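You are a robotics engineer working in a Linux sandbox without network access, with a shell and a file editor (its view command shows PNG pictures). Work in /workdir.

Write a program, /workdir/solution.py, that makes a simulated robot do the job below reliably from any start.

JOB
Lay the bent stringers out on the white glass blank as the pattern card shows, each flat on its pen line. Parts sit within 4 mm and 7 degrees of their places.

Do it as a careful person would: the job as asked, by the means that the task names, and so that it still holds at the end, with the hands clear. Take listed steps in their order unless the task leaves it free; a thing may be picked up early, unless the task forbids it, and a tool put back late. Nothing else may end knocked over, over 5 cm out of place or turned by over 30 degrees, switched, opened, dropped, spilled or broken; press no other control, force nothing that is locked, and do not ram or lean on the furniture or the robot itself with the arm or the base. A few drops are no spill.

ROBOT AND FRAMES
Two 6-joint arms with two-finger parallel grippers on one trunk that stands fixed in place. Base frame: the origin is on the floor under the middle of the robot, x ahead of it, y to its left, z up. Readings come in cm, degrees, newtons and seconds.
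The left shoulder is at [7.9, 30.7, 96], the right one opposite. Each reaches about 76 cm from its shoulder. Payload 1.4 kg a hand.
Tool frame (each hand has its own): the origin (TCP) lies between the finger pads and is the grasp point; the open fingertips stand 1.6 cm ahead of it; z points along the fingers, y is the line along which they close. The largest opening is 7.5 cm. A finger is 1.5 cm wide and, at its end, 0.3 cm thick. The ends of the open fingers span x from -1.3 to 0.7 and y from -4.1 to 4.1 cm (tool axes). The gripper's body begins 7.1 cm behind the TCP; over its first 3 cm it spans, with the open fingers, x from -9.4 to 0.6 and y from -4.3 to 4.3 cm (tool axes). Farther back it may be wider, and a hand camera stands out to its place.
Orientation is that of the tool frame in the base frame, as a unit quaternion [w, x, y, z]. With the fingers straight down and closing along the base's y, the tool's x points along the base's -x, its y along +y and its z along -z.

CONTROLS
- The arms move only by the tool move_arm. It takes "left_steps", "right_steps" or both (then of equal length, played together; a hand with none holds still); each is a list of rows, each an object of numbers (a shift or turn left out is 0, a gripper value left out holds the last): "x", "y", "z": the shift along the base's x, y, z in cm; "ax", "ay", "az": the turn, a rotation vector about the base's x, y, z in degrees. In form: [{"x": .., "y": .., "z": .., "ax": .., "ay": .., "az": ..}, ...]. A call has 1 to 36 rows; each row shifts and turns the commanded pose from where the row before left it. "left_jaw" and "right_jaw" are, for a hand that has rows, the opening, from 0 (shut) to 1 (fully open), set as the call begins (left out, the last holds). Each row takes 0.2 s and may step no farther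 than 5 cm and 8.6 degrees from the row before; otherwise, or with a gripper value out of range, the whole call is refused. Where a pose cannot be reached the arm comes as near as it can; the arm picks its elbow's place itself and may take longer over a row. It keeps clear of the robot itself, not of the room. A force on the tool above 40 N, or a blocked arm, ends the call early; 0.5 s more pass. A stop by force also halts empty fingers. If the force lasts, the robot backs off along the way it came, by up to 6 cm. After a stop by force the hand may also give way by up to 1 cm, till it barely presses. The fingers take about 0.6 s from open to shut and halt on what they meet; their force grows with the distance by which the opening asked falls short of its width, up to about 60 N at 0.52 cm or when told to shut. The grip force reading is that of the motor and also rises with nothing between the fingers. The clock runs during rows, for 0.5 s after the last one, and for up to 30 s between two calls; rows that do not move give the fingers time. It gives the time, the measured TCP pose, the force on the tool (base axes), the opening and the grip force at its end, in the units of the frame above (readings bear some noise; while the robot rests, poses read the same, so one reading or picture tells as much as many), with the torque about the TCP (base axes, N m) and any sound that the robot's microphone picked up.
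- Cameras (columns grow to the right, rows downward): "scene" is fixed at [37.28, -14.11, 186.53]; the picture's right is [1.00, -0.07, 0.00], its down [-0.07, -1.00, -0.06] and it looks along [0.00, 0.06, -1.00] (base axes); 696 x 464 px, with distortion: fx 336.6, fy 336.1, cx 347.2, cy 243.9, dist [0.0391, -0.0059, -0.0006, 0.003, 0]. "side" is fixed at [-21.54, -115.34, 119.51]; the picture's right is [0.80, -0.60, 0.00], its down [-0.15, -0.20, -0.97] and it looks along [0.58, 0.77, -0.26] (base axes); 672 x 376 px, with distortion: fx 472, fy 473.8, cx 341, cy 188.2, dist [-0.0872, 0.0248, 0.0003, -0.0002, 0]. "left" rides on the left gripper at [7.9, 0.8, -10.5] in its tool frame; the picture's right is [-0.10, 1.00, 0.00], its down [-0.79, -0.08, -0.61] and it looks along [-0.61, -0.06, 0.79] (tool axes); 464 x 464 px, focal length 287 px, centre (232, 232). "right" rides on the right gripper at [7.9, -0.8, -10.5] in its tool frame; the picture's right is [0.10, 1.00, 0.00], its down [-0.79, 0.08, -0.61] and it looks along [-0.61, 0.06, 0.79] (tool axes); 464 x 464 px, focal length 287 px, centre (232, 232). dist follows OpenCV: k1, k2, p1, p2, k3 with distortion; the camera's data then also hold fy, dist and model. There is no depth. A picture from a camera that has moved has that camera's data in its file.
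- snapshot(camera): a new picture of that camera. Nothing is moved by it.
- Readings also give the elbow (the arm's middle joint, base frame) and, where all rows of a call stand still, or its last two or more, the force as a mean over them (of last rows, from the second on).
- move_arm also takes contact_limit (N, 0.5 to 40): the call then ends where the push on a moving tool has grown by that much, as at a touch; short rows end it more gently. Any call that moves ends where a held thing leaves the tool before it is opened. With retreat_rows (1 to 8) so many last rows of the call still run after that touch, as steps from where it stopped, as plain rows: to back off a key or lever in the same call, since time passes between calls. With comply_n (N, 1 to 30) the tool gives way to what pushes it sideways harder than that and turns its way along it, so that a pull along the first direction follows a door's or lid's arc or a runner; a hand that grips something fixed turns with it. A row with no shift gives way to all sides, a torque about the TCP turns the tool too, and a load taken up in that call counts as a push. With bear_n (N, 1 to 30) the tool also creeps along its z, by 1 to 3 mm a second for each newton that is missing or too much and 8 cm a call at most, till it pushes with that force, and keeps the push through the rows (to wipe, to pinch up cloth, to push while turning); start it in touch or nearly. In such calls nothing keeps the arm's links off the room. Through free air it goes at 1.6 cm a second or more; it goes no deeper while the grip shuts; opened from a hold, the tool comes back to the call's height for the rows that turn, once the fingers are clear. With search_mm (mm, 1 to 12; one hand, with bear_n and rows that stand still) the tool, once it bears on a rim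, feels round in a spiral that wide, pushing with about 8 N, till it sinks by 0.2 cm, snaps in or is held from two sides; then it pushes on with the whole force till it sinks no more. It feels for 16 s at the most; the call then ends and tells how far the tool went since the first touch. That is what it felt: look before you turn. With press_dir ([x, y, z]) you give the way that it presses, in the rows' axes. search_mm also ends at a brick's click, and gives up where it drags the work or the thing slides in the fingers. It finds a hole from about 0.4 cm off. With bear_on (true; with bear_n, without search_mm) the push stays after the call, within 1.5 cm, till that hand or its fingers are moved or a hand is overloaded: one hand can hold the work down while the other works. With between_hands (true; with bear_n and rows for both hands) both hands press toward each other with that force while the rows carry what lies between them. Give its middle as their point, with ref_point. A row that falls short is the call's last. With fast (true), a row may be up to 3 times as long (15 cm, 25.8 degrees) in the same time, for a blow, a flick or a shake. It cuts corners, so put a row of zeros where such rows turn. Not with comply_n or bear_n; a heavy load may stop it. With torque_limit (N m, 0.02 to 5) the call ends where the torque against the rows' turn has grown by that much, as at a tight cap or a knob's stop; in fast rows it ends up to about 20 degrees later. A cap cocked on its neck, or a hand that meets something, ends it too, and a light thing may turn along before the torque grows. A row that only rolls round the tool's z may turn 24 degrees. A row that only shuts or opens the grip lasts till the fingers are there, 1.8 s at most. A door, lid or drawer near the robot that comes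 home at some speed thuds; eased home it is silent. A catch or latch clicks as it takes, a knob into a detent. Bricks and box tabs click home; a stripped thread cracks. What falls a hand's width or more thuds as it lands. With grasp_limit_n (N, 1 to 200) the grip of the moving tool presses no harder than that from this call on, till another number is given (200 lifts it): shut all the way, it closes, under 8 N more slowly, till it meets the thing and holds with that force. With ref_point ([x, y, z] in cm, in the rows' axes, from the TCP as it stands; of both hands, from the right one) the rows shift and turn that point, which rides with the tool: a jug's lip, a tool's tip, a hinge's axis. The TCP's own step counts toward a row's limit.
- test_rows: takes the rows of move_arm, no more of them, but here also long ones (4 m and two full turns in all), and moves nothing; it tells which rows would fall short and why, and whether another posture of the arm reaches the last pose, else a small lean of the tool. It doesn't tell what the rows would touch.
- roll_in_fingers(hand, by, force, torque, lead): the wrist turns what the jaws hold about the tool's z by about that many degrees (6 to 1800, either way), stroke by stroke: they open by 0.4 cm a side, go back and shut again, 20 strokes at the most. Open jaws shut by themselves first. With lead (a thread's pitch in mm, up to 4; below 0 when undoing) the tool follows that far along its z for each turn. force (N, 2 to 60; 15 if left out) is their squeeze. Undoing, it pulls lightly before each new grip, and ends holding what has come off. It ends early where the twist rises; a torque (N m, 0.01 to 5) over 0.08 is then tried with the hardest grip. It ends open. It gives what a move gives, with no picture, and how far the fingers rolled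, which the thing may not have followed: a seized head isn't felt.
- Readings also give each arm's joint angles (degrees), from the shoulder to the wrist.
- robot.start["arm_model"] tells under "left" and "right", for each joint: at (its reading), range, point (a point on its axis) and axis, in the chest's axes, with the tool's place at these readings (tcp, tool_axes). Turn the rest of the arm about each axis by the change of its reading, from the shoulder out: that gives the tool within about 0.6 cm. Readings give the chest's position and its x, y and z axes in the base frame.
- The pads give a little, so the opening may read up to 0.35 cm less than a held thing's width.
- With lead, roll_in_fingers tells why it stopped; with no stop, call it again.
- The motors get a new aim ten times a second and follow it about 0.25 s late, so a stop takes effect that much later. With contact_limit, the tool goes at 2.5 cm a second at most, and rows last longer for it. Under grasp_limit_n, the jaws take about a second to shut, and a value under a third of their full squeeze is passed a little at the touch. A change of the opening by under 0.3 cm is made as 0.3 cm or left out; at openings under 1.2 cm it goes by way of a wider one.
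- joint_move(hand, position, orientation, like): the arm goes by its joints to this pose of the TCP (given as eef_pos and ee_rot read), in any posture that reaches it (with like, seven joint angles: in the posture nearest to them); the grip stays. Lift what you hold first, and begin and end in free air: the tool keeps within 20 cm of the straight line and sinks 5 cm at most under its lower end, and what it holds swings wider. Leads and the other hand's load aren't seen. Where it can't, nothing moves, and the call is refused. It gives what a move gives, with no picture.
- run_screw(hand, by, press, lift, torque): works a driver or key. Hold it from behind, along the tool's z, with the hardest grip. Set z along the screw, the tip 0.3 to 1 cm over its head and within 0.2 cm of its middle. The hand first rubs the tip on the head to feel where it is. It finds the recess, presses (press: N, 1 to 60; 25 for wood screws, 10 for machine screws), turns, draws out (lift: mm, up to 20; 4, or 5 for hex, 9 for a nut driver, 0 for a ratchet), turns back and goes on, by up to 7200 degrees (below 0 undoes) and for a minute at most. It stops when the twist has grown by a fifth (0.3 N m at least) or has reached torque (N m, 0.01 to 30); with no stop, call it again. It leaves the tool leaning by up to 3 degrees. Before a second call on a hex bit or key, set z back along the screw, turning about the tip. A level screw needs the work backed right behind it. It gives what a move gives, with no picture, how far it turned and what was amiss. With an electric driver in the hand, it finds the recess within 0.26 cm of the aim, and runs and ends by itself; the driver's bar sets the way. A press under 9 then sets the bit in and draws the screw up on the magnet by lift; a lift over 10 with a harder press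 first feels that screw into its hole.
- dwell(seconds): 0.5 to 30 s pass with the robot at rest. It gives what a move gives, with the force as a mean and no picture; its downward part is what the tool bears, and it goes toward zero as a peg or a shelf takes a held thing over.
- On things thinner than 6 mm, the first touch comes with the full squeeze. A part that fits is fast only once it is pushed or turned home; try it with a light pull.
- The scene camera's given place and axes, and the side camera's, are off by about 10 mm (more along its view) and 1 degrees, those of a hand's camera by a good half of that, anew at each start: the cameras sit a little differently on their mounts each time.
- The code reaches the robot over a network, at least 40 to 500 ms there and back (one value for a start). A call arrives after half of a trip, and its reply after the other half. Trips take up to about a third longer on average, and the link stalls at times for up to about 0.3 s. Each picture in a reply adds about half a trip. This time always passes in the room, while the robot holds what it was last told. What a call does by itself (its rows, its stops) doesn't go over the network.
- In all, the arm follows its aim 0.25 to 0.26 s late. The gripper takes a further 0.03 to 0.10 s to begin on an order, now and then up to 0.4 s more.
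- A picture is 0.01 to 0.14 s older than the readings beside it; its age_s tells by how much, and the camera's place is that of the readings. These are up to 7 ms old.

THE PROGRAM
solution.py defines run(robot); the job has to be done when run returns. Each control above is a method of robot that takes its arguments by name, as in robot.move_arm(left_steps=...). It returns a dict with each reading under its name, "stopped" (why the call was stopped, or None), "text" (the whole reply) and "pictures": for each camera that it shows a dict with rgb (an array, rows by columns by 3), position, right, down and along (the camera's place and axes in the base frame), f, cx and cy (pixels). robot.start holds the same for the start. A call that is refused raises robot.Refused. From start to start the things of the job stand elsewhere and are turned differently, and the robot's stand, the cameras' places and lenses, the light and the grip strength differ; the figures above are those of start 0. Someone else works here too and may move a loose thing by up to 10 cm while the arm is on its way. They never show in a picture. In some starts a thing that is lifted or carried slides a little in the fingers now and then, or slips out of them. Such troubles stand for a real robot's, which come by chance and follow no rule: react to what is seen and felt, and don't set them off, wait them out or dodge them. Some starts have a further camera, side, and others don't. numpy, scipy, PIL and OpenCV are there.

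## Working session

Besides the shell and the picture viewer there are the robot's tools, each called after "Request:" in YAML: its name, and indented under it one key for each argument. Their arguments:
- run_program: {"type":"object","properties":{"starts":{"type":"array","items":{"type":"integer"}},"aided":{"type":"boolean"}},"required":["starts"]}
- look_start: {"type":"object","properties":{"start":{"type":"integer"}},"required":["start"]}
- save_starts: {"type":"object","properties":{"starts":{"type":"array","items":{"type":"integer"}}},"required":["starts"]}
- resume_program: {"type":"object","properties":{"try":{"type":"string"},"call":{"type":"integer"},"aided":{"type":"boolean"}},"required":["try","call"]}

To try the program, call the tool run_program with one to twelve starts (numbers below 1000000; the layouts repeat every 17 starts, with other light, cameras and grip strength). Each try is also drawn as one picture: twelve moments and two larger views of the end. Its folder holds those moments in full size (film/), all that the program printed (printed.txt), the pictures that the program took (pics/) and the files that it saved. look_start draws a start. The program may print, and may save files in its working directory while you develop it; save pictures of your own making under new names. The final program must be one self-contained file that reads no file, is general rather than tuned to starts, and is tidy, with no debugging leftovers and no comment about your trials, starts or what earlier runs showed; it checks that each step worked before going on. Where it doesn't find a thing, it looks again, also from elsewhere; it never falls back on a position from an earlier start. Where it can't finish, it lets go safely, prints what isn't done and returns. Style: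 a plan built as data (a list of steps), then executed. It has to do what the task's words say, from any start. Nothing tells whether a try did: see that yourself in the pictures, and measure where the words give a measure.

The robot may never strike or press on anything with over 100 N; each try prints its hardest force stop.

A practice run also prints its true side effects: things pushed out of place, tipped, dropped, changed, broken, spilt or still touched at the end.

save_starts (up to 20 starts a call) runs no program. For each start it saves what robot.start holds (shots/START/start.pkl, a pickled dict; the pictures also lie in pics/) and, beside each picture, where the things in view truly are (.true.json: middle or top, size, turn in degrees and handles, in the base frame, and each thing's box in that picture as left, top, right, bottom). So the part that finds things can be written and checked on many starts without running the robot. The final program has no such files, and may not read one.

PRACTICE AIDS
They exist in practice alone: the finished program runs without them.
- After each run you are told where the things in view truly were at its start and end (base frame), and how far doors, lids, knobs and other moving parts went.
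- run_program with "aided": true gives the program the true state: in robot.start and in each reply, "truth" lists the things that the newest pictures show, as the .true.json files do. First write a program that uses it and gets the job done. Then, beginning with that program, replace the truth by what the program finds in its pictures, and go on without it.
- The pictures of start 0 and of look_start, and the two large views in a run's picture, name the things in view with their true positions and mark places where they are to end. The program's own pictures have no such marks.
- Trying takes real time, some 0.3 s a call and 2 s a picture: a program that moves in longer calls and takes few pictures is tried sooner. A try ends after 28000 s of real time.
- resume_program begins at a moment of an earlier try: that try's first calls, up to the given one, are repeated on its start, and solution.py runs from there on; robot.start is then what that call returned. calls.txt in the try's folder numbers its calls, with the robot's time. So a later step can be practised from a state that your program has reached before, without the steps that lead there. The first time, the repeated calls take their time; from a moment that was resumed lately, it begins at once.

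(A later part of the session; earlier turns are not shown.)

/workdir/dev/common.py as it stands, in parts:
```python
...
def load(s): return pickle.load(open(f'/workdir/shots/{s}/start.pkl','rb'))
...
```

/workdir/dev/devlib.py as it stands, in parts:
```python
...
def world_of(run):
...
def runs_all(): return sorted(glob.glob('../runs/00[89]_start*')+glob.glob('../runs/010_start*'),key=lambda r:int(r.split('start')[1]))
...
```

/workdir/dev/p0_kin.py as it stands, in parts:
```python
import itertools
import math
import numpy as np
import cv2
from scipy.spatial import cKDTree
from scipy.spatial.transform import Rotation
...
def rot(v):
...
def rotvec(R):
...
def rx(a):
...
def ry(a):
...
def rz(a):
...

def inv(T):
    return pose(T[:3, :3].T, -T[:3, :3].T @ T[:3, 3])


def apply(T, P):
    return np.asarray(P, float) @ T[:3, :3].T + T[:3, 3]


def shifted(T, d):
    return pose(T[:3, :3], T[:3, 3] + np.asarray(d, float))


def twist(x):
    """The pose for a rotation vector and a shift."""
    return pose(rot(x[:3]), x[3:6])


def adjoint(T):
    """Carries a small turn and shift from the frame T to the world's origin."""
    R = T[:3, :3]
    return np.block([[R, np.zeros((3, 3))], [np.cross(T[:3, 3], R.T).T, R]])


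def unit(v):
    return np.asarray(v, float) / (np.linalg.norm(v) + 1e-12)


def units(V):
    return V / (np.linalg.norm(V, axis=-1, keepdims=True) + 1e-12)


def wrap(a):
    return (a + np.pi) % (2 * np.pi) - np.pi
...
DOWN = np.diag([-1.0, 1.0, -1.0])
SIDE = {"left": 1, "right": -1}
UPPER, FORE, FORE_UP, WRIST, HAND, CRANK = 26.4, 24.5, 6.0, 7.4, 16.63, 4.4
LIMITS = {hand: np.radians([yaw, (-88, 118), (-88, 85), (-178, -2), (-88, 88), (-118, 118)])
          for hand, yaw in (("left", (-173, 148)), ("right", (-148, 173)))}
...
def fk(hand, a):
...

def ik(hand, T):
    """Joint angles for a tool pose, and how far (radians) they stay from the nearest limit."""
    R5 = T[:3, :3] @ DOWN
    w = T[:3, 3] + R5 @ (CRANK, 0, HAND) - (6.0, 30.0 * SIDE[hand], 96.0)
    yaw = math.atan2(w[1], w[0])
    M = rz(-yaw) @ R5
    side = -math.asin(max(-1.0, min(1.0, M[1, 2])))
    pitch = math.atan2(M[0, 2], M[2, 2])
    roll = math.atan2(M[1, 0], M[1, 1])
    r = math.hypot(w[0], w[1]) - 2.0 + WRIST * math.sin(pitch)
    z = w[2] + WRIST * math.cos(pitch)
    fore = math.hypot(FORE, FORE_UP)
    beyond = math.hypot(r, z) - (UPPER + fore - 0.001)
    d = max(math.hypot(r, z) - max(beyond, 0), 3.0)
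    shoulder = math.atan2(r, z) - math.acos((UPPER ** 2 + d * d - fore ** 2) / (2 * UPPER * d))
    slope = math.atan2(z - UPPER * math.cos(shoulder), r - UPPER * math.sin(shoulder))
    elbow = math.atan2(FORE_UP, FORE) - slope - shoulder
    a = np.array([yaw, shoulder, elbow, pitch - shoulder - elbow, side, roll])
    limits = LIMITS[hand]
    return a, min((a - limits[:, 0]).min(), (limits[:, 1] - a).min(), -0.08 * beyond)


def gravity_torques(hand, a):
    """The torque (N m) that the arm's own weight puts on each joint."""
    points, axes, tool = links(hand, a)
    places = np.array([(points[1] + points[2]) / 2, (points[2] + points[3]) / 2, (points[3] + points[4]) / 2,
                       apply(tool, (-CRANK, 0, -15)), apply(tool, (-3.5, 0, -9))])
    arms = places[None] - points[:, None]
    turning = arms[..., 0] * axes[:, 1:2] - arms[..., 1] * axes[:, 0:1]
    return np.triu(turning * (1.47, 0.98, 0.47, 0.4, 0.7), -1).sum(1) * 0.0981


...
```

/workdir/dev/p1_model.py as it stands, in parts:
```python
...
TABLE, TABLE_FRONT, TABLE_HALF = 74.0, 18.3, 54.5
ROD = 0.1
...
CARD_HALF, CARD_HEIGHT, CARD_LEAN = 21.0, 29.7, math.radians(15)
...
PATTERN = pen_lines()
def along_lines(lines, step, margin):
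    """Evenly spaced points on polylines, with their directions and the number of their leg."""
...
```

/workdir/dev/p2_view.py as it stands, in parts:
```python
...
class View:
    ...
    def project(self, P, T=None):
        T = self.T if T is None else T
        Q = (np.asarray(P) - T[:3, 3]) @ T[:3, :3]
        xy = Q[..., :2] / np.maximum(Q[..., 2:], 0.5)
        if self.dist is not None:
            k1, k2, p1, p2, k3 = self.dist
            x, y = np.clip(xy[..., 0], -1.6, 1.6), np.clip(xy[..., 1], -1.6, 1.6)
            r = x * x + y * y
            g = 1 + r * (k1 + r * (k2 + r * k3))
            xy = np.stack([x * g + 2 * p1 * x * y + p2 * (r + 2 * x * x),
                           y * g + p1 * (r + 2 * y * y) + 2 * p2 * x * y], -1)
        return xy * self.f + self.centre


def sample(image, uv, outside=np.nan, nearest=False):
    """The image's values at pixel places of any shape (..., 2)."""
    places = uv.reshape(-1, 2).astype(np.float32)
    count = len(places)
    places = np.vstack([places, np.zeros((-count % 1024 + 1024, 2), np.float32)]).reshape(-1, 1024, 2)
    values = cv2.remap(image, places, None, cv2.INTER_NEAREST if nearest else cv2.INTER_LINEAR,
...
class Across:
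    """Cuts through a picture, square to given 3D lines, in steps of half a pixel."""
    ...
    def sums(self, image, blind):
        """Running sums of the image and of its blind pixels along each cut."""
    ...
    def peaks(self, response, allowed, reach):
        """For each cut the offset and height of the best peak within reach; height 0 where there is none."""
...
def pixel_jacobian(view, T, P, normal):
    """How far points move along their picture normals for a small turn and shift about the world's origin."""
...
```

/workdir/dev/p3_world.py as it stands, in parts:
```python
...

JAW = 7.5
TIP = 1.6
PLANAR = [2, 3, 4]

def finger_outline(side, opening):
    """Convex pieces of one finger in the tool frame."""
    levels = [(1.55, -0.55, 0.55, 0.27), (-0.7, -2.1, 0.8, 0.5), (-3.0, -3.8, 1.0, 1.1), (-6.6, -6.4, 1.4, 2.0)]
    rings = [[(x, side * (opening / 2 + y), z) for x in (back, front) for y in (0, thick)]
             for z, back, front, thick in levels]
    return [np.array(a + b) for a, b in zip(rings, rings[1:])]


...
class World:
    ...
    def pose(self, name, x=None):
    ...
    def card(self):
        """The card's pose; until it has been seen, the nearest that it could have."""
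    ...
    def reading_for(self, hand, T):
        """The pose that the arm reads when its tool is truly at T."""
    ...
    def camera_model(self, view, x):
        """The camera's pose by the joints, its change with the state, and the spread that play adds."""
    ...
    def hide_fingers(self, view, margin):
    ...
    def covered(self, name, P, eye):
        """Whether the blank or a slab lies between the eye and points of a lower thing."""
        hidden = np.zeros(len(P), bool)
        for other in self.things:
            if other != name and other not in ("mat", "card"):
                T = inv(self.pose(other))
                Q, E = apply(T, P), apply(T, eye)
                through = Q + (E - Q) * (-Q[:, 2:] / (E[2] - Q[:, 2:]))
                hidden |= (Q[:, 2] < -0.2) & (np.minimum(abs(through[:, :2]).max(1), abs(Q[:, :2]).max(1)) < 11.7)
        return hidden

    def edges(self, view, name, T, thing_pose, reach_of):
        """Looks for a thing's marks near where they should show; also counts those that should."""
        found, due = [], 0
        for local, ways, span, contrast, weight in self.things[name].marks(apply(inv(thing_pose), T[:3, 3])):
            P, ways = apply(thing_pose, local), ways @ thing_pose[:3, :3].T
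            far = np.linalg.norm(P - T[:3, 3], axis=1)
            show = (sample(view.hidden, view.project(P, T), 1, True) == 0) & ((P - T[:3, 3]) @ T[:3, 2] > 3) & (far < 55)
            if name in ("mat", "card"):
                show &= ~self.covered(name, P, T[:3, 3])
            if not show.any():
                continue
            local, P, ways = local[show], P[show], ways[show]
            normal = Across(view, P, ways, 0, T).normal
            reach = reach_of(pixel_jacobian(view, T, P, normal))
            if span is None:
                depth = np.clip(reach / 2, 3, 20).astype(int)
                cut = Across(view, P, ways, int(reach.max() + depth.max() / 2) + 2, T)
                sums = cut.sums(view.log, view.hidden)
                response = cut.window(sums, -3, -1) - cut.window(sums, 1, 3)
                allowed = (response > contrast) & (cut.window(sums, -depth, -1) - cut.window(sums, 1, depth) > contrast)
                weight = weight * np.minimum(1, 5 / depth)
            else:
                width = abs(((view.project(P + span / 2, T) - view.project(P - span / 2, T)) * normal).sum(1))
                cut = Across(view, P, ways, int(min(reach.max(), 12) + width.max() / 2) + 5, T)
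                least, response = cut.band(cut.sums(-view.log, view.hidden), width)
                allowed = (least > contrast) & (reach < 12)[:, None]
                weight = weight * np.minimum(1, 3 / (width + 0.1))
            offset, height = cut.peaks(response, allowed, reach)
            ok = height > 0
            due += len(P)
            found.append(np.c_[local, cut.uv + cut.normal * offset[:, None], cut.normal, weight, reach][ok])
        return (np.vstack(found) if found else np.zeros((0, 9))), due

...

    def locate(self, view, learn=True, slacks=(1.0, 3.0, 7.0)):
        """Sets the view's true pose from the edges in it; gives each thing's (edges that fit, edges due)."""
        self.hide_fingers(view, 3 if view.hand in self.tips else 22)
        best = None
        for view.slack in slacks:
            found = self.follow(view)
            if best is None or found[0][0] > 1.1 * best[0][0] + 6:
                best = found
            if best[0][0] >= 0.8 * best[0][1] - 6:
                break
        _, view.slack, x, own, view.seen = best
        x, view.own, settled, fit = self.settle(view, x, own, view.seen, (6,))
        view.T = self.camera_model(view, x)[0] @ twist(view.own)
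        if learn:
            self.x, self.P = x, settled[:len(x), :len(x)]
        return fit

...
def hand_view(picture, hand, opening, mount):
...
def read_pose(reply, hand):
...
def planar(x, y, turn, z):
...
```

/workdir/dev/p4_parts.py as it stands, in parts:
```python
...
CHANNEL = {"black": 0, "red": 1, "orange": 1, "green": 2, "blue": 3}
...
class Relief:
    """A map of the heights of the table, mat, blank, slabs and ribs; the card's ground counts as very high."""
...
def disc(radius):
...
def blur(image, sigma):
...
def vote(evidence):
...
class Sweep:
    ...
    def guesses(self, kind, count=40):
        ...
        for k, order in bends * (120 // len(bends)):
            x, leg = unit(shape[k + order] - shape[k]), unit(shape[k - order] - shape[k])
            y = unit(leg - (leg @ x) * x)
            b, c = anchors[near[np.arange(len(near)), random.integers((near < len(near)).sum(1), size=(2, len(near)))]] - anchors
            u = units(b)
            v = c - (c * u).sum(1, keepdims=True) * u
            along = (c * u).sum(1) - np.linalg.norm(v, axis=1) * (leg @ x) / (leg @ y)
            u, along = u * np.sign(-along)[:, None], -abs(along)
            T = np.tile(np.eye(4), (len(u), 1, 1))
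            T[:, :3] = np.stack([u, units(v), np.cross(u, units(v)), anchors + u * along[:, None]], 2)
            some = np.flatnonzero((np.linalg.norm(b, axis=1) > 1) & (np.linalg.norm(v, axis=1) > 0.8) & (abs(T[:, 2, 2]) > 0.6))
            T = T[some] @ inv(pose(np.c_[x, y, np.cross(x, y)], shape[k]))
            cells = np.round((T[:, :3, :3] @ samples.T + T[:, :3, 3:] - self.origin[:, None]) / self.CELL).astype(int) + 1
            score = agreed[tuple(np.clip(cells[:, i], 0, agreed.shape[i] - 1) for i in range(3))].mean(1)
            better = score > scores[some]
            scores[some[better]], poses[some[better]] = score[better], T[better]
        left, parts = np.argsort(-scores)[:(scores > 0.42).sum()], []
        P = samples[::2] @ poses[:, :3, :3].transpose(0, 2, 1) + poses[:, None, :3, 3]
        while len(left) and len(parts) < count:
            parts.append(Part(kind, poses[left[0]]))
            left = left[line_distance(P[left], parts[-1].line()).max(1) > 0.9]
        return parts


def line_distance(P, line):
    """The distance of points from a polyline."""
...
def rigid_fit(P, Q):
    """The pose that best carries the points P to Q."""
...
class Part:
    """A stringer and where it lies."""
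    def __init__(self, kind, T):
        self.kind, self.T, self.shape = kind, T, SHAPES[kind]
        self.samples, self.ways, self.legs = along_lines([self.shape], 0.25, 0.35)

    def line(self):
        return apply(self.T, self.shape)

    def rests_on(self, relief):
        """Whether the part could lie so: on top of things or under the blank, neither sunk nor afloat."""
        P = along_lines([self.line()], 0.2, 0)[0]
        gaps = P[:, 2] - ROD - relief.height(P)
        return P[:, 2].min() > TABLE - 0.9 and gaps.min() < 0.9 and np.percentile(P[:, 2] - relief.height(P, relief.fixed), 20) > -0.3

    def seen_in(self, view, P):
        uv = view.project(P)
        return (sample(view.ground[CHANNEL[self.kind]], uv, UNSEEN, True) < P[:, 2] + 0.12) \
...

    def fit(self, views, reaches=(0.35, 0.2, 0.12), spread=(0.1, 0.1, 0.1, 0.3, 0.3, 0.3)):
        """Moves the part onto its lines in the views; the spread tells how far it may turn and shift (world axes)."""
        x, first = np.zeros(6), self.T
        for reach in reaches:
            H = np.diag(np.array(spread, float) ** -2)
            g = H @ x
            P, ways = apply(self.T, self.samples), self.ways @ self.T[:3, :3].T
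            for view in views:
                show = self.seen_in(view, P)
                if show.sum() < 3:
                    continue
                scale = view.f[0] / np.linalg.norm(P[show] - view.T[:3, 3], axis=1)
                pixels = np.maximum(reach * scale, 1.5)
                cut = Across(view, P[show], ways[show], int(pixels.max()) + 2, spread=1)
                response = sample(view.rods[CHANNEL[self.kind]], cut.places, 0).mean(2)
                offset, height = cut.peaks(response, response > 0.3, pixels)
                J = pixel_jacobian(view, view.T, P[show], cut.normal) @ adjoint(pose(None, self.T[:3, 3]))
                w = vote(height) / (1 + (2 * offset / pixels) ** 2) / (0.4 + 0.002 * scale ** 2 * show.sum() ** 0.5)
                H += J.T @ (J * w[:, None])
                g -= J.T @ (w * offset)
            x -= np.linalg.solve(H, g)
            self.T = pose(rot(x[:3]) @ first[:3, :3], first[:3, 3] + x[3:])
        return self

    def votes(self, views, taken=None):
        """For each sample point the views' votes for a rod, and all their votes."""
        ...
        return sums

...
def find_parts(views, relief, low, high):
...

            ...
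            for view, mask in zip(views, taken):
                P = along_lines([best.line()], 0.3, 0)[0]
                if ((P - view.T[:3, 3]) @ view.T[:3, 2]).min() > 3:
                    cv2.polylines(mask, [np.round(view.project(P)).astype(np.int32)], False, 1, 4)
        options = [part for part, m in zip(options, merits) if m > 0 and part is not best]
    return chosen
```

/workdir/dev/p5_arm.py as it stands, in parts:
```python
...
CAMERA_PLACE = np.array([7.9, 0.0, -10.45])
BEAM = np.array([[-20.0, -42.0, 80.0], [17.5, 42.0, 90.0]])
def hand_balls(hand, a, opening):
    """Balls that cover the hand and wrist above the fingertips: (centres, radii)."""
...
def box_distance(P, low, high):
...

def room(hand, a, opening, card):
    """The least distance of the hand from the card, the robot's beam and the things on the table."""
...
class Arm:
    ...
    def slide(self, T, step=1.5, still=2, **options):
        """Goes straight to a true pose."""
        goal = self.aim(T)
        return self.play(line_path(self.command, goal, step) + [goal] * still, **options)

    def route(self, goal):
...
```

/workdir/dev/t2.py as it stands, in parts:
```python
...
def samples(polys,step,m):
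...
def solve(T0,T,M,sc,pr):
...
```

```bash
cd /workdir/dev && mkdir -p bak && cp p*.py bak/ && python3 - <<'E'
import re
s=open('p0_kin.py').read()
a=s.index('def ik(hand, T):'); b=s.index('def gravity_torques')
s=s[:a]+'''def ik(hand, T):
    """Joint angles for one or many tool poses, and how far (radians) they stay from the nearest limit."""
    R5 = T[..., :3, :3] @ DOWN
    x, y, z = (T[..., :3, 3] + R5 @ (CRANK, 0, HAND) - (6.0, 30.0 * SIDE[hand], 96.0)).T
    yaw = np.arctan2(y, x)
    across = np.cos(yaw) * R5[..., 1, :].T - np.sin(yaw) * R5[..., 0, :].T
    side, roll = -np.arcsin(np.clip(across[2], -1, 1)), np.arctan2(across[0], across[1])
    pitch = np.arctan2(np.cos(yaw) * R5[..., 0, 2] + np.sin(yaw) * R5[..., 1, 2], R5[..., 2, 2])
    r, z = np.hypot(x, y) - 2.0 + WRIST * np.sin(pitch), z + WRIST * np.cos(pitch)
    fore = math.hypot(FORE, FORE_UP)
    beyond = np.hypot(r, z) - (UPPER + fore - 0.001)
    d = np.maximum(np.hypot(r, z) - np.maximum(beyond, 0), 3.0)
    shoulder = np.arctan2(r, z) - np.arccos((UPPER ** 2 + d * d - fore ** 2) / (2 * UPPER * d))
    slope = np.arctan2(z - UPPER * np.cos(shoulder), r - UPPER * np.sin(shoulder))
    elbow = math.atan2(FORE_UP, FORE) - slope - shoulder
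    a = np.array([yaw, shoulder, elbow, pitch - shoulder - elbow, side, roll]).T
    low, high = LIMITS[hand].T
    return a, np.minimum(np.minimum(a - low, high - a).min(-1), -0.08 * beyond)


'''+s[b:]
s=s.replace('''def inv(T):
    return pose(T[:3, :3].T, -T[:3, :3].T @ T[:3, 3])


def apply(T, P):
    return np.asarray(P, float) @ T[:3, :3].T + T[:3, 3]


def shifted(T, d):
    return pose(T[:3, :3], T[:3, 3] + np.asarray(d, float))
''','''def inv(T):
    return np.linalg.inv(T)


def apply(T, P):
    """Points carried by a pose, or by each of many poses."""
    shift = T[:3, 3] if T.ndim == 2 else T[:, None, :3, 3]
    return np.asarray(P, float) @ T[..., :3, :3].swapaxes(-1, -2) + shift


def shifted(T, d):
    T = T.copy()
    T[..., :3, 3] += d
    return T


def raised(T, height):
    return shifted(T, np.multiply.outer(height, (0, 0, 1.0)))
''')
s=s.replace('''def twist(x):
    """The pose for a rotation vector and a shift."""
    return pose(rot(x[:3]), x[3:6])
''','''def twist(x):
    """The pose for a rotation vector and a shift."""
    return pose(rot(x[:3]), x[3:6])


def poses_of(R, p):
    T = np.tile(np.eye(4), (len(R), 1, 1))
    T[:, :3, :3], T[:, :3, 3] = R, p
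    return T


def between(a, b, t):
    """The pose at the share t of the straight way from a to b."""
    return pose(rot(t * rotvec(b[:3, :3] @ a[:3, :3].T)) @ a[:3, :3], (1 - t) * a[:3, 3] + t * b[:3, 3])


def gap(a, b):
    """How far two poses lie apart, in cm and in degrees."""
    return np.linalg.norm(a[:3, 3] - b[:3, 3]), math.degrees(np.linalg.norm(rotvec(b[:3, :3] @ a[:3, :3].T)))
''')
s=s.replace("from scipy.spatial import cKDTree","from scipy.optimize import linear_sum_assignment, linprog\nfrom scipy.spatial import cKDTree")
s=s.replace("import math\n","import math\nfrom collections import namedtuple\n")
open('p0_kin.py','w').write(s)

s=open('p3_world.py').read()
s=s.replace('''JAW = 7.5
TIP = 1.6
''','''JAW, TIP = 7.5, 1.58
FINGER = np.array([(TIP, -0.55, 0.55, 0.27), (-0.7, -2.1, 0.8, 0.5), (-3.0, -3.8, 1.0, 1.1), (-6.6, -6.4, 1.4, 2.0)])
''')
s=s.replace('''    """Convex pieces of one finger in the tool frame."""
    levels = [(1.55, -0.55, 0.55, 0.27), (-0.7, -2.1, 0.8, 0.5), (-3.0, -3.8, 1.0, 1.1), (-6.6, -6.4, 1.4, 2.0)]
''','''    """Convex pieces of one finger in the tool frame."""
''').replace("for z, back, front, thick in levels]","for z, back, front, thick in FINGER]")
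s=s.replace('''            show = (sample(view.hidden, view.project(P, T), 1, True) == 0) & ((P - T[:3, 3]) @ T[:3, 2] > 3) & (far < 55)
            if name in ("mat", "card"):
                show &= ~self.covered(name, P, T[:3, 3])
''','''            show = (sample(view.blind, view.project(P, T), 1, True) == 0) & ((P - T[:3, 3]) @ T[:3, 2] > 3) & (far < 55)
            show &= ~self.covered(name, P, T[:3, 3])
''')
s=s.replace("sums = cut.sums(view.log, view.hidden)","sums = cut.sums(view.log, view.blind)").replace("cut.sums(-view.log, view.hidden)","cut.sums(-view.log, view.blind)")
s=s.replace('''            if other != name and other not in ("mat", "card"):''','''            if other != name and (other == "blank" or other in SIDE and name in ("mat", "card")):''')
s=s.replace('''    def locate(self, view, learn=True, slacks=(1.0, 3.0, 7.0)):
        """Sets the view's true pose from the edges in it; gives each thing's (edges that fit, edges due)."""
        self.hide_fingers(view, 3 if view.hand in self.tips else 22)
''','''    def locate(self, view, learn=True, slacks=(1.0, 3.0, 7.0), rods=()):
        """Sets the view's true pose from the edges that no rod hides; gives each thing's (edges that fit, edges due)."""
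        self.hide_fingers(view, 3 if view.hand in self.tips else 22)
        view.T, view.blind = self.camera_model(view, self.x)[0], view.hidden.copy()
        for line in rods:
            view.draw(view.blind, line, round(0.7 * view.f[0] / np.linalg.norm(line.mean(0) - view.T[:3, 3])))
''')
open('p3_world.py','w').write(s)

s=open('p2_view.py').read()
s=s.replace('''        return xy * self.f + self.centre

''','''        return xy * self.f + self.centre

    def draw(self, mask, line, width):
        """Marks where a polyline shows."""
        if ((line - self.T[:3, 3]) @ self.T[:3, 2]).min() > 3:
            cv2.polylines(mask, [np.round(self.project(line)).astype(np.int32)], False, 1, max(width, 2))

''',1)
open('p2_view.py','w').write(s)

s=open('p4_parts.py').read()
s=s.replace('''                P = along_lines([best.line()], 0.3, 0)[0]
                if ((P - view.T[:3, 3]) @ view.T[:3, 2]).min() > 3:
                    cv2.polylines(mask, [np.round(view.project(P)).astype(np.int32)], False, 1, 4)
''','''                view.draw(mask, best.line(), 4)
''')
s=s.replace('''            T = np.tile(np.eye(4), (len(u), 1, 1))
            T[:, :3] = np.stack([u, units(v), np.cross(u, units(v)), anchors + u * along[:, None]], 2)
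''','''            T = poses_of(np.stack([u, units(v), np.cross(u, units(v))], 2), anchors + u * along[:, None])
''')
s=s.replace("P = samples[::2] @ poses[:, :3, :3].transpose(0, 2, 1) + poses[:, None, :3, 3]","P = apply(poses, samples[::2])")
a=s.index('    def fit(self, views'); b=s.index('    def votes(')
s=s[:a]+'''    def fit(self, views, reaches=(0.35, 0.2, 0.12), spread=(0.1, 0.1, 0.1, 0.3, 0.3, 0.3), frame=None):
        """Moves the part onto its lines in the views; the spread tells how far it may turn and shift in the frame."""
        frame = pose(None, self.T[:3, 3]) if frame is None else frame
        x, first = np.zeros(6), inv(frame) @ self.T
        for reach in reaches:
            H = np.diag(np.array(spread, float) ** -2)
            g = H @ x
            P, ways = apply(self.T, self.samples), self.ways @ self.T[:3, :3].T
            for view in views:
                show = self.seen_in(view, P)
                if show.sum() < 3:
                    continue
                scale = view.f[0] / np.linalg.norm(P[show] - view.T[:3, 3], axis=1)
                pixels = np.maximum(reach * scale, 1.5)
                cut = Across(view, P[show], ways[show], int(pixels.max()) + 2, spread=1)
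                response = sample(view.rods[CHANNEL[self.kind]], cut.places, 0).mean(2)
                offset, height = cut.peaks(response, response > 0.3, pixels)
                J = pixel_jacobian(view, view.T, P[show], cut.normal) @ adjoint(frame)
                w = vote(height) / (1 + (2 * offset / pixels) ** 2) / (0.4 + 0.002 * scale ** 2 * show.sum() ** 0.5)
                H += J.T @ (J * w[:, None])
                g -= J.T @ (w * offset)
            x -= np.linalg.solve(H, g)
            self.T = frame @ twist(x) @ first
        return self

    def track(self, view, spread, frame):
        """Finds the part in one view, within some spreads of its pose; gives the share of it that shows there."""
        steps = np.random.default_rng(0).normal(size=(6000, 6)) * np.linspace(0, 1.6, 6000)[:, None]
        T = frame @ poses_of(Rotation.from_rotvec((steps * spread)[:, :3]).as_matrix(), (steps * spread)[:, 3:]) \\
            @ inv(frame) @ self.T
        uv = view.project(apply(T, self.samples[::2]))
        evidence = blur(cv2.dilate(vote(view.rods[CHANNEL[self.kind]]), disc(1)), 1.0)
        evidence[view.hidden > 0] = 0.5
        self.T = T[np.argmax(sample(evidence, uv, 0.5).mean(1) - 0.006 * (steps ** 2).sum(1))]
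        self.fit([view], (0.25, 0.15, 0.1), spread, frame)
        total, count = self.votes([view])
        shares = (np.bincount(self.legs, total) + 0.5) / (np.bincount(self.legs, count) + 1.0)
        return min(total.sum() / (count.sum() + 1.0), shares.min() + 0.3)

'''+s[b:]
s=s.replace('''        self.samples, self.ways, self.legs = along_lines([self.shape], 0.25, 0.35)

    def line(self):
        return apply(self.T, self.shape)
''','''        self.samples, self.ways, self.legs = along_lines([self.shape], 0.25, 0.35)
        self.merit, self.stale = 10.0, False

    def line(self):
        return apply(self.T, self.shape)

    def points(self):
        return along_lines([self.line()], 0.2, 0)[0]

    def distance(self, other):
        """How near two parts come to each other, seen from above."""
        return line_distance(self.points()[:, :2], other.line()[:, :2]).min()
''').replace("        P = along_lines([self.line()], 0.2, 0)[0]\n        gaps","        P = self.points()\n        gaps")
open('p4_parts.py','w').write(s)
E
python3 - <<'E'
s=open('/workdir/dev/p5_arm.py').read()
a=s.index('def room('); 
head=s[:a]
s=head+'''def room(hand, a, opening, card, load=np.zeros((0, 3))):
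    """The least distance of the hand and of the points of its load from the card, the robot's beam and the table's things."""
    centres, radii = hand_balls(hand, a, opening)
    above = (centres[2:, 2] - radii[2:]).min() - TABLE - 1.0
    centres, radii = np.vstack([centres, apply(fk(hand, a), load)]), np.r_[radii, np.zeros(len(load))]
    on_card = apply(inv(card @ pose(ry(CARD_LEAN))), centres)
    gaps = [box_distance(on_card, (0, -CARD_HALF, -5), (30, CARD_HALF, CARD_HEIGHT)),
            box_distance(centres, *BEAM), card[0, 3] + 14.0 - centres[:, 0]]
    return min((np.min(gaps, 0) - radii).min(), above)


def fingertips(opening):
    return np.array([(x, y * (opening / 2 + 0.27), TIP) for x in (-0.55, 0.55) for y in (-1, 1)])


def row(a, b):
    """The move_arm row that leads from pose a to pose b."""
    values = np.r_[b[:3, 3] - a[:3, 3], np.degrees(rotvec(b[:3, :3] @ a[:3, :3].T))]
    return dict(zip(("x", "y", "z", "ax", "ay", "az"), map(float, values)))


def rows_between(a, b, step, turn):
    far, angle = gap(a, b)
    return int(max(far / step, angle / turn)) + 1


def joint_path(hand, a, b):
    """Joint angles on the way from a to b, without a, a row apart."""
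    probe = [fk(hand, a + (b - a) * t) for t in np.linspace(0, 1, 9)]
    rows = np.max([np.divide(gap(p, q), (3.3, 7.5)) for p, q in zip(probe, probe[1:])])
    return [a + (b - a) * t for t in np.linspace(0, 1, int(rows * 8) + 2)[1:]]


class Trouble(Exception):
    """A step did not work."""


def play(paths, opening=None, **options):
    """Commands each arm's poses together, a row each."""
    robot = next(iter(paths)).robot
    if opening is not None:
        options.update({arm.hand + "_jaw": opening / JAW for arm in paths})
    for first in range(0, max(map(len, paths.values())), 36):
        ways = {arm: [arm.command] + path[first:first + 36] for arm, path in paths.items()}
        reply = robot.move_arm(**{arm.hand + "_steps": [row(a, b) for a, b in zip(way, way[1:])]
                                  for arm, way in ways.items()}, **options)
        for arm, way in ways.items():
            arm.read(reply)
            arm.command = arm.reading if reply["stopped"] else way[-1]
        if reply["stopped"]:
            raise Trouble(f"the arm stopped: {reply['stopped']}")


def slide(goals, step, still=1, **options):
    """Takes each arm straight to its commanded pose."""
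    count = max(rows_between(arm.command, goal, step, 5.0) for arm, goal in goals.items())
    play({arm: [between(arm.command, goal, min(k / count, 1)) for k in range(1, count + still + 1)]
          for arm, goal in goals.items()}, **options)


class Arm:
    """One arm. It is aimed with true tool poses, which the world's model turns into what the joints must read."""

    CLEAR = TABLE + 4.4

    def __init__(self, robot, world, hand):
        self.robot, self.world, self.hand = robot, world, hand
        self.read(robot.start)
        self.command = self.reading
        self.error, self.load = np.eye(4), np.zeros((0, 3))
        self.rest = pose(rz(0.8 * SIDE[hand]) @ DOWN, (21.0, 46.0 * SIDE[hand], 96.0))

    def read(self, reply):
        self.reading = read_pose(reply, self.hand)
        self.joints = ik(self.hand, self.reading)[0]
        self.opening = reply[self.hand + "_width"]
        self.force = np.array(reply[self.hand + "_contact_force"])

    def tool(self):
        return self.error @ self.world.tool(self.hand, self.joints)

    def aim(self, T):
        return self.world.reading_for(self.hand, inv(self.error) @ T)

    def jaws(self, opening, **options):
        play({self: [self.command] * 2}, opening, **options)

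    def slide(self, T, step=1.5, **options):
        """Goes straight to a true pose."""
        slide({self: self.aim(T)}, step, **options)

    def nudge(self, T, step=1.0, **options):
        """Changes the command by what the tool lacks of a true pose, so that the joints' friction is made up for."""
        lack, self.command = self.aim(T) @ inv(self.reading), self.command
        slide({self: lack @ self.command}, step, **options)

    def settle(self, T, tolerance, tries=4):
        """Nudges the tool until it is at a true pose."""
        for _ in range(tries):
            far, angle = gap(self.tool(), T)
            if far < tolerance and angle < 12 * tolerance:
                break
            self.nudge(T)

    def cleared(self, T, opening=JAW):
        """The pose, raised if need be so that the fingers and their load pass over all that lies on the table."""
        return raised(T, max(0, self.CLEAR - apply(T, np.vstack([fingertips(opening), self.load]))[:, 2].min()))

    def room(self, joints, opening=JAW):
        return room(self.hand, joints, opening, self.world.card(), self.load)

    def route(self, goal, opening):
        """Poses on a way that keeps the hand clear of the room, by way of a high pose if need be."""
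        a, b = ik(self.hand, self.command)[0], ik(self.hand, goal)[0]
        wanted = min(2.5, *(self.room(q, opening) - 0.3 for q in (a, b)))
        drawn_in = np.radians([-5, 5, -5, 0])
        ways = [[a, b]] + [[a, np.r_[(a[0] + b[0]) / 2, np.radians(high), 0, (a[5] + b[5]) / 2], b]
                           for high in ((25, 5, -35), (10, 0, -25), (0, 0, -10), (-10, 5, -2))]
        best = None
        for way in ways + [[a, np.r_[a[0], drawn_in, a[5]], np.r_[b[0], drawn_in, b[5]], b]]:
            path = [self.cleared(fk(self.hand, q), opening) for p, r in zip(way, way[1:]) for q in joint_path(self.hand, p, r)]
            lack = max(wanted - self.room(q, opening) for q in ik(self.hand, np.array(path))[0])
            if best is None or lack < best[0]:
                best = lack, path
            if lack <= 0:
                break
        path = [self.command] + best[1] + [goal]
        return [between(p, q, (k + 1) / n) for p, q in zip(path, path[1:])
                for n in [rows_between(p, q, 4.6, 8.4)] for k in range(n)]

    def travel(self, T, opening=None):
        """Goes through free air to a true pose."""
        if gap(self.cleared(self.tool(), self.opening), self.tool())[0] > 0.6:
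            self.slide(self.cleared(self.tool(), self.opening), still=0)
        self.error = np.eye(4)
        goal = self.aim(T)
        play({self: self.route(goal, opening or self.opening) + [goal] * 2}, opening)
        if gap(self.reading, goal)[0] > 3:
            self.command = self.reading
            raise Trouble(f"the {self.hand} arm fell short")

    def look_pose(self, target, distance, azimuth):
        """A free pose that shows the target, as near as may be to the given distance and direction."""
        R = rz(azimuth) @ LOOK_TURNS
        T = poses_of(R, target - (R @ (CAMERA_PLACE + distance * LOOK_SCALES * unit([-0.42, 0, 0.91]))[..., None])[..., 0])
        a, margin = ik(self.hand, T)
        for k in np.flatnonzero((margin > 0.12) & (T[:, 2, 3] > 81)):
            if self.room(a[k]) > 2.5:
                return T[k]
        return None

    def picture(self):
        picture = self.robot.snapshot(camera=self.hand)["pictures"][self.hand]
        return hand_view(picture, self.hand, self.opening, self.world.nominal[self.hand])


LOOK_CHOICES = sorted(itertools.product(np.radians(np.arange(-180, 180, 15)), np.radians([0, 10, -10, 20, -20, -30]),
                                        np.radians([0, 12, -12, 24, -24]), (1, 0.85, 1.15)),
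                      key=lambda c: abs(c[0]) + 2 * abs(c[1]) + 2.5 * abs(c[2]) + 2 * abs(c[3] - 1))
LOOK_TURNS = np.array([rz(yaw) @ ry(pitch) @ rx(roll) @ DOWN for yaw, pitch, roll, _ in LOOK_CHOICES])
LOOK_SCALES = np.array(LOOK_CHOICES)[:, 3:]
'''
s=s.replace("        lack, self.command = self.aim(T) @ inv(self.reading), self.command\n        slide({self: lack @ self.command}, step, **options)","        goal = self.aim(T)\n        turn = goal[:3, :3] @ self.reading[:3, :3].T\n        slide({self: pose(turn @ self.command[:3, :3], self.command[:3, 3] + goal[:3, 3] - self.reading[:3, 3])}, step, **options)")
open('/workdir/dev/p5_arm.py','w').write(s)
E
cat > /workdir/dev/p6_grasp.py <<'E'


# ------------------------------------------------------ planning the grasps

OPENINGS, LET_GO = (1.7, 1.2), 1.3
DEEPEST, DROP = 0.42, 0.12
Move = namedtuple("Move", "cost part goal hand tool opening pressed grip")


def finger_profile(z):
    """The finger's back edge, front edge and thickness at a tool z."""
    return [np.interp(-z, -FINGER[:, 0], FINGER[:, k]) for k in (1, 2, 3)]


def underside(opening, margin):
    """Points on the lower surface of the space that the fingers sweep as they shut, grown by a margin."""
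    points = []
    for z in (TIP, 1.3, 0.9, 0.4, -0.4):
        back, front, thick = finger_profile(z)
        half = opening / 2 + thick + margin
        points += [(x, y, z) for x in np.linspace(back - margin, front + margin, 6 if z == TIP else 2)
                   for y in np.linspace(-half, half, 9)]
    return np.array(points)


def headroom(tools, points, relief):
    """How far each tool pose can sink before one of the points meets the relief."""
    P = apply(tools, points)
    return (P[..., 2] - relief.height(P)).min(-1)


def clearance(tools, opening, P):
    """For each tool pose, the distance of rods through the points P from the space that the fingers sweep."""
    x, y, z = apply(inv(tools), np.vstack([P, np.zeros(3)])).transpose(2, 0, 1)
    back, front, thick = finger_profile(z)
    return np.max([back - x, x - front, abs(y) - opening / 2 - thick, z - TIP], 0).min(1) - ROD


def points_near(part, others):
    P = np.vstack([other.points() for other in others] + [np.zeros((0, 3))])
    return P[line_distance(P[:, :2], part.line()[:, :2]) < 2.5]


class Grasps:
    """The ways to pinch a part across one of its legs, with what each is likely to cost."""

    def __init__(self, part, others, relief, misses):
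        self.part = part
        found = [self.on_leg(leg, opening, points_near(part, others), relief)
                 for leg in range(len(part.shape) - 1) for opening in OPENINGS]
        self.cost, self.tools, self.openings, self.pressed, self.grips = (np.concatenate(a) for a in zip(*found))
        for miss in misses:
            self.cost += 1.5 * (np.linalg.norm(self.tools[:, :3, 3] - miss[:3, 3], axis=1) < 1.2)
        self.reach = {hand: self.reach_cost(hand, self.tools) for hand in SIDE}

    def on_leg(self, leg, opening, obstacles, relief):
        line = self.part.line()
        a, b = line[leg], line[leg + 1]
        length = np.linalg.norm(b - a)
        t, way, pitch, roll = np.array(list(itertools.product(
            np.linspace(0.7, length - 0.7, round(length / 0.35) - 2), (1, -1),
            np.radians(np.arange(-40, 41, 10)), np.radians([0, 15, -15])))).T
        u, spots = way[:, None] * unit(b - a), a + t[:, None] * unit(b - a)
        y = Rotation.from_rotvec(u * roll[:, None]).apply(units(np.cross((0, 0, -1.0), u)))
        down = np.cross(u, y)
        z = Rotation.from_rotvec(y * pitch[:, None]).apply(down)
        R = np.stack([np.cross(y, z), y, z], 2)
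        corner = np.c_[-0.55 * np.sign(pitch), 0 * t, TIP + 0 * t]
        tools = poses_of(R, spots - (R @ corner[..., None])[..., 0])
        sure, likely = (headroom(tools, underside(opening, margin), relief) for margin in (0.25, -0.1))
        pressed = likely < DEEPEST + 0.15
        depth = np.where(pressed, likely, DEEPEST)
        tools = raised(tools, -depth)
        own = np.delete(along_lines([line], 0.2, 0)[0], along_lines([line], 0.2, 0)[2] == leg, 0)
        free = clearance(tools, opening, np.vstack([obstacles, own]))
        middle = apply(inv(tools), line.mean(0, keepdims=True))[:, 0]
        lean = np.arccos(-z[:, 2])
        cost = (2.5 * lean ** 2 + 1.5 * pitch ** 2 + 3 * abs(roll) + 0.12 * np.linalg.norm(middle, axis=1) + 0.2 * (middle[:, 0] < 0)
                + 5 * np.clip(0.8 - free, 0, 1) ** 2 + 3 * np.clip(depth + 0.1 - sure - 0.15 * pressed, 0, 0.6)
                + 10 * np.clip(0.08 - depth, 0, 1) + 0.5 * np.clip(1.2 - np.minimum(t, length - t), 0, 1)
                + 0.5 * (opening < OPENINGS[0]))
        keep = (free > 0.1) & (depth > -0.12) & (lean < 0.8)
        grips = poses_of(np.stack([u, y, down], 2), spots)
        return cost[keep], tools[keep], np.full(keep.sum(), opening), pressed[keep], grips[keep]

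    @staticmethod
    def reach_cost(hand, tools):
        margin = np.minimum(ik(hand, tools)[1], ik(hand, raised(tools, 4.5))[1])
        return np.where(margin > 0.1, 12 * np.clip(0.35 - margin, 0, 1) ** 2, np.inf)

    def best(self, goals, others, card, ceiling=np.inf):
        """The cheapest move that lays the part down as one of the goals (parts), or None."""
        options = []
        for goal in goals:
            lays = goal.T @ inv(self.part.T) @ self.tools
            cost = self.cost + 2.5 * np.arccos(np.clip(-lays[:, 2, 2], -1, 1)) ** 2 + 6 * lays[:, 2, 1] ** 2
            free = clearance(lays, LET_GO, points_near(goal, others))
            cost[(free < 0.2) | (lays[:, 2, 2] > -0.65)] = np.inf
            for hand in SIDE:
                total = cost + self.reach[hand] + self.reach_cost(hand, lays)
                options += [(total[k], goal, hand, k, lays[k]) for k in np.argsort(total)[:60] if total[k] < ceiling]
        for cost, goal, hand, k, lay in sorted(options, key=lambda option: option[0]):
            if all(room(hand, ik(hand, T)[0], opening, card) > 0.8 for tool in (self.tools[k], lay)
                   for T, opening in ((tool, OPENINGS[0]), (raised(tool, 4.5), JAW))):
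                return Move(cost, self.part, goal, hand, self.tools[k], self.openings[k], self.pressed[k], self.grips[k])
        return None


def ways_to_lie(part, line):
    """The poses, as parts, in which a part covers a level polyline without being turned over."""
    goals = []
    for order in (line, line[::-1]):
        T = rigid_fit(part.shape, order)
        if abs(apply(T, part.shape) - order).max() < 0.2 and T[2, 2] * part.T[2, 2] > 0:
            goals.append(Part(part.kind, T))
    return goals


def misfit(part, line):
    """How far a part is from lying on a polyline: the shift of its middle (cm) and its turn (degrees)."""
    def apart(goal):
        middle = pose(None, (part.shape.min(0) + part.shape.max(0)) / 2)
        return gap(part.T @ middle, goal.T @ middle)

    return min(map(apart, ways_to_lie(part, line)), key=lambda g: g[0] + g[1] / 15, default=(np.inf, np.inf))


def parking_places(part, relief, taken, count=150):
    """Random level poses in which the part would rest firmly, clear of the taken polylines; the nearest first."""
    random, goals = np.random.default_rng(0), []
    upright = pose(rx(0 if part.T[2, 2] > 0 else np.pi))
    for x, y, turn in random.uniform((-13, -44, -np.pi), (12, 44, np.pi), (2500, 3)):
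        goal = Part(part.kind, relief.table @ planar(x, y, turn, 0) @ upright)
        P = goal.points()
        around = np.max([relief.height(P + (dx, dy, 0)) for dx in (-0.5, 0.5) for dy in (-0.5, 0.5)], 0)
        heights = relief.height(P)
        bearing = P[heights > heights.max() - 0.12, :2].astype(np.float32)
        if (around.max() < min(heights.max() + 0.12, TABLE + 2.5) and apply(inv(relief.table), P)[:, 0].min() > 2 - TABLE_FRONT
                and cv2.pointPolygonTest(cv2.convexHull(bearing), tuple(P[:, :2].mean(0)), True) > 0.45
                and all(line_distance(P[:, :2], line[:, :2]).min() > 1.6 for line in taken)):
            goal.T[2, 3] = heights.max() + ROD
            goals.append(goal)
            if len(goals) == count:
                break
    return sorted(goals, key=lambda goal: np.linalg.norm(goal.T[:2, 3] - (part.T[:2, 3] + relief.table[:2, 3]) / 2))
E
cd /workdir/dev && ./build.sh && cat > t41.py <<'E'
from devlib import *
from multiprocessing import Pool
def job(run):
    cv2.setNumThreads(1)
    W,V,L=world_of(run); R=Relief(W); parts,st=pickle.load(open('/tmp/p_'+run.split('/')[-1]+'.pkl','rb'))
    B=W.pose('blank'); s=run.split('start')[1]+':'; t=time.time()
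    for p in parts:
        others=[q for q in parts if q is not p]; G=Grasps(p,others,R,[])
        row=[]
        for kind,line in PATTERN:
            if kind==p.kind:
                m=G.best(ways_to_lie(p,apply(B,line+(0,0,ROD))),[],W.card()); row.append('-' if m is None else f"{m.cost:.1f}")
        s+=f" {p.kind[:3]}[{'/'.join(row)}]"
    return s+f" t={time.time()-t:.1f}"
if __name__=='__main__':
    with Pool(2) as p:
        for s in p.imap(job,runs_all()): print(s,flush=True)
E
export OMP_NUM_THREADS=1 OPENBLAS_NUM_THREADS=1; python3 t41.py
```

```text
0: bla[3.8/1.1/1.9/-] bla[-/-/4.2/8.0] bla[2.8/-/3.6/5.9] bla[2.1/0.8/3.3/1.5] gre[1.1/0.2] gre[0.6/1.2] red[-/4.1/0.9/0.9] blu[3.2/3.0] red[3.1/-/2.6/1.3] ora[1.4/-] ora[2.5/-] red[3.0/1.5/-/1.7] red[4.2/1.5/1.6/1.3] blu[1.3/2.5] t=0.7
1: bla[1.2/-/1.2/2.6] bla[0.7/0.8/-/2.6] bla[0.7/0.7/-/2.6] bla[1.0/1.0/2.2/2.2] gre[3.4/-] gre[1.1/0.4] red[4.8/0.8/0.7/1.5] blu[1.2/2.9] red[3.0/0.5/1.2/0.4] ora[1.1/1.9] ora[0.4/1.7] blu[0.9/3.0] t=0.6
2: bla[2.0/2.0/1.6/3.3] bla[-/2.2/2.3/10.8] bla[2.8/1.4/2.1/-] gre[-/0.6] gre[-/1.6] red[4.4/1.6/3.9/2.4] red[-/3.0/1.9/1.2] red[4.2/2.4/0.7/0.9] blu[2.2/3.7] blu[0.9/3.7] ora[1.0/1.0] ora[1.0/1.0] bla[-/2.5/1.0/1.3] t=0.6
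3: bla[0.3/1.2/1.4/0.3] bla[5.4/3.5/-/3.3] bla[3.7/1.9/1.9/-] bla[-/1.8/1.0/1.9] gre[0.7/0.2] gre[1.2/0.5] red[0.3/0.7/0.3/0.3] red[0.3/1.1/0.3/0.4] blu[1.1/0.9] blu[1.6/1.3] red[0.7/1.5/0.5/0.5] ora[0.4/1.3] ora[1.5/3.2] red[1.5/1.8/4.6/0.9] t=0.7
4: bla[1.9/1.3/0.5/0.5] bla[1.1/0.5/2.3/0.6] bla[-/1.1/-/-] bla[1.4/0.9/0.8/0.7] gre[0.5/0.2] gre[2.2/0.5] red[0.5/1.3/0.3/2.2] red[2.0/-/-/0.7] red[1.5/0.5/0.5/0.5] red[0.5/1.2/0.5/0.5] blu[0.9/0.9] blu[0.9/0.9] ora[0.4/0.9] ora[0.2/0.2] t=0.8
5: bla[2.3/1.2/3.7/1.1] bla[1.2/2.6/1.5/1.2] gre[2.5/0.5] bla[2.7/1.5/1.2/1.2] bla[2.2/0.8/0.3/0.5] gre[1.2/1.2] red[0.5/0.9/0.5/0.4] blu[1.0/1.0] blu[1.0/0.9] red[1.2/2.3/0.5/4.4] ora[0.5/0.6] ora[0.5/0.6] red[0.7/1.1/0.5/1.1] red[1.4/3.1/-/3.4] t=0.7
6: bla[3.6/2.1/4.0/2.1] bla[8.3/-/4.9/2.6] bla[-/-/3.1/3.2] gre[5.9/-] gre[7.5/2.3] bla[-/-/1.4/1.4] red[1.5/3.9/1.0/3.3] red[0.5/-/1.3/0.6] red[1.6/2.6/4.3/0.4] blu[-/2.8] blu[4.7/1.2] red[-/4.2/2.0/-] ora[1.1/1.3] ora[1.1/1.6] t=0.6
7: bla[4.0/2.2/-/2.4] bla[2.8/1.8/0.9/-] bla[5.0/-/1.3/1.2] bla[2.6/3.5/2.7/1.5] gre[3.3/0.5] gre[-/1.5] bla[-/-/-/-] red[1.6/2.9/0.7/0.7] blu[0.9/0.9] blu[1.0/0.9] red[0.3/1.4/0.3/-] red[1.3/2.1/1.1/1.1] ora[1.0/1.4] ora[1.1/1.4] red[2.8/-/2.0/2.0] t=0.8
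8: bla[2.1/0.4/2.6/1.9] bla[2.6/1.0/2.6/1.0] gre[0.3/0.9] bla[3.3/3.2/3.4/3.4] red[0.3/0.2/-/0.3] red[2.1/1.9/3.4/1.9] blu[0.6/0.9] blu[0.7/0.9] ora[0.2/0.9] ora[-/-] red[2.4/1.4/-/1.5] t=0.7
9: bla[0.4/0.4/0.4/0.4] bla[3.4/1.6/3.0/5.7] bla[3.1/-/5.1/5.5] gre[1.3/0.5] gre[2.4/1.3] red[0.4/0.4/0.5/0.4] red[1.3/-/1.3/1.2] blu[1.1/1.1] blu[1.2/2.2] ora[1.1/2.0] ora[0.5/0.8] red[1.7/1.7/2.6/1.7] red[0.3/0.6/0.3/0.4] t=0.7
10: bla[-/0.7/0.7/1.1] bla[2.6/1.1/2.4/4.2] gre[0.6/0.6] bla[0.6/0.6/0.6/0.3] red[1.1/0.2/0.5/0.3] red[0.9/0.3/3.8/0.3] red[1.3/1.7/0.9/0.9] red[1.1/0.6/0.7/0.7] blu[1.5/1.4] blu[0.9/0.9] ora[1.6/1.7] ora[1.0/1.6] bla[0.6/0.9/-/0.6] t=0.6
11: bla[2.4/-/2.5/4.5] bla[-/-/-/-] bla[1.8/1.6/2.0/-] bla[2.2/0.5/0.7/-] bla[2.2/1.0/1.8/4.1] gre[2.1/0.8] gre[1.2/1.4] red[2.8/0.7/4.7/1.3] red[-/5.1/1.4/1.4] red[2.4/0.5/0.5/0.7] blu[3.5/3.0] blu[2.2/2.9] ora[1.4/-] ora[1.4/3.1] red[4.4/1.8/1.7/1.4] t=0.7
12: bla[3.8/1.6/1.5/1.1] bla[0.4/0.6/0.4/0.4] gre[0.8/0.3] gre[1.8/0.5] bla[2.6/1.5/1.8/2.3] bla[0.4/0.6/0.4/2.2] red[0.3/0.2/0.3/0.3] red[0.3/0.3/0.3/0.3] red[1.3/1.1/1.2/0.5] red[0.5/0.5/1.2/0.6] blu[1.0/0.9] ora[1.1/2.2] ora[1.1/2.1] blu[1.0/0.9] bla[1.2/1.3/1.4/1.2] bla[-/1.3/-/1.3] t=0.9
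13: bla[-/0.6/0.3/0.5] bla[2.2/1.1/-/1.1] bla[2.8/0.6/0.4/0.9] gre[2.0/0.2] gre[1.2/0.7] bla[-/0.8/0.8/1.6] red[0.7/2.4/0.5/1.1] red[0.6/1.0/0.5/0.5] red[0.5/-/-/0.4] blu[1.0/0.9] red[2.7/3.9/2.1/1.9] blu[2.5/2.1] ora[0.4/0.8] ora[0.7/1.0] t=0.7
14: bla[4.1/2.3/-/2.2] bla[2.8/4.7/1.8/1.9] bla[1.8/1.7/0.6/0.8] bla[4.3/1.2/0.6/2.2] gre[4.5/1.2] gre[6.0/-] red[2.0/4.0/1.0/0.9] red[1.8/1.3/0.5/0.5] red[-/2.9/2.4/-] blu[5.1/2.2] red[1.2/4.0/3.1/0.5] ora[2.0/1.6] ora[2.8/2.2] blu[5.8/3.0] t=0.7
15: bla[0.5/0.5/-/-] bla[2.3/0.7/2.4/-] bla[0.5/0.5/-/-] gre[0.7/-] gre[0.5/-] bla[-/-/-/-] red[0.2/0.3/-/-] red[0.4/0.4/-/-] red[0.2/0.2/-/-] red[-/-/-/-] blu[0.6/0.9] blu[0.7/1.0] ora[0.8/2.0] ora[-/2.0] t=1.4
16: bla[2.1/1.0/-/1.1] bla[0.6/0.5/0.5/1.2] bla[1.1/0.6/0.6/0.6] bla[1.8/1.1/0.5/1.3] gre[0.9/5.8] gre[1.6/1.4] red[0.5/0.5/0.3/3.5] red[0.8/0.6/0.7/0.7] red[0.8/0.8/1.1/1.4] blu[0.9/0.9] blu[0.9/0.9] ora[0.4/0.6] ora[0.4/0.6] red[1.0/1.4/1.4/0.9] t=0.7
```

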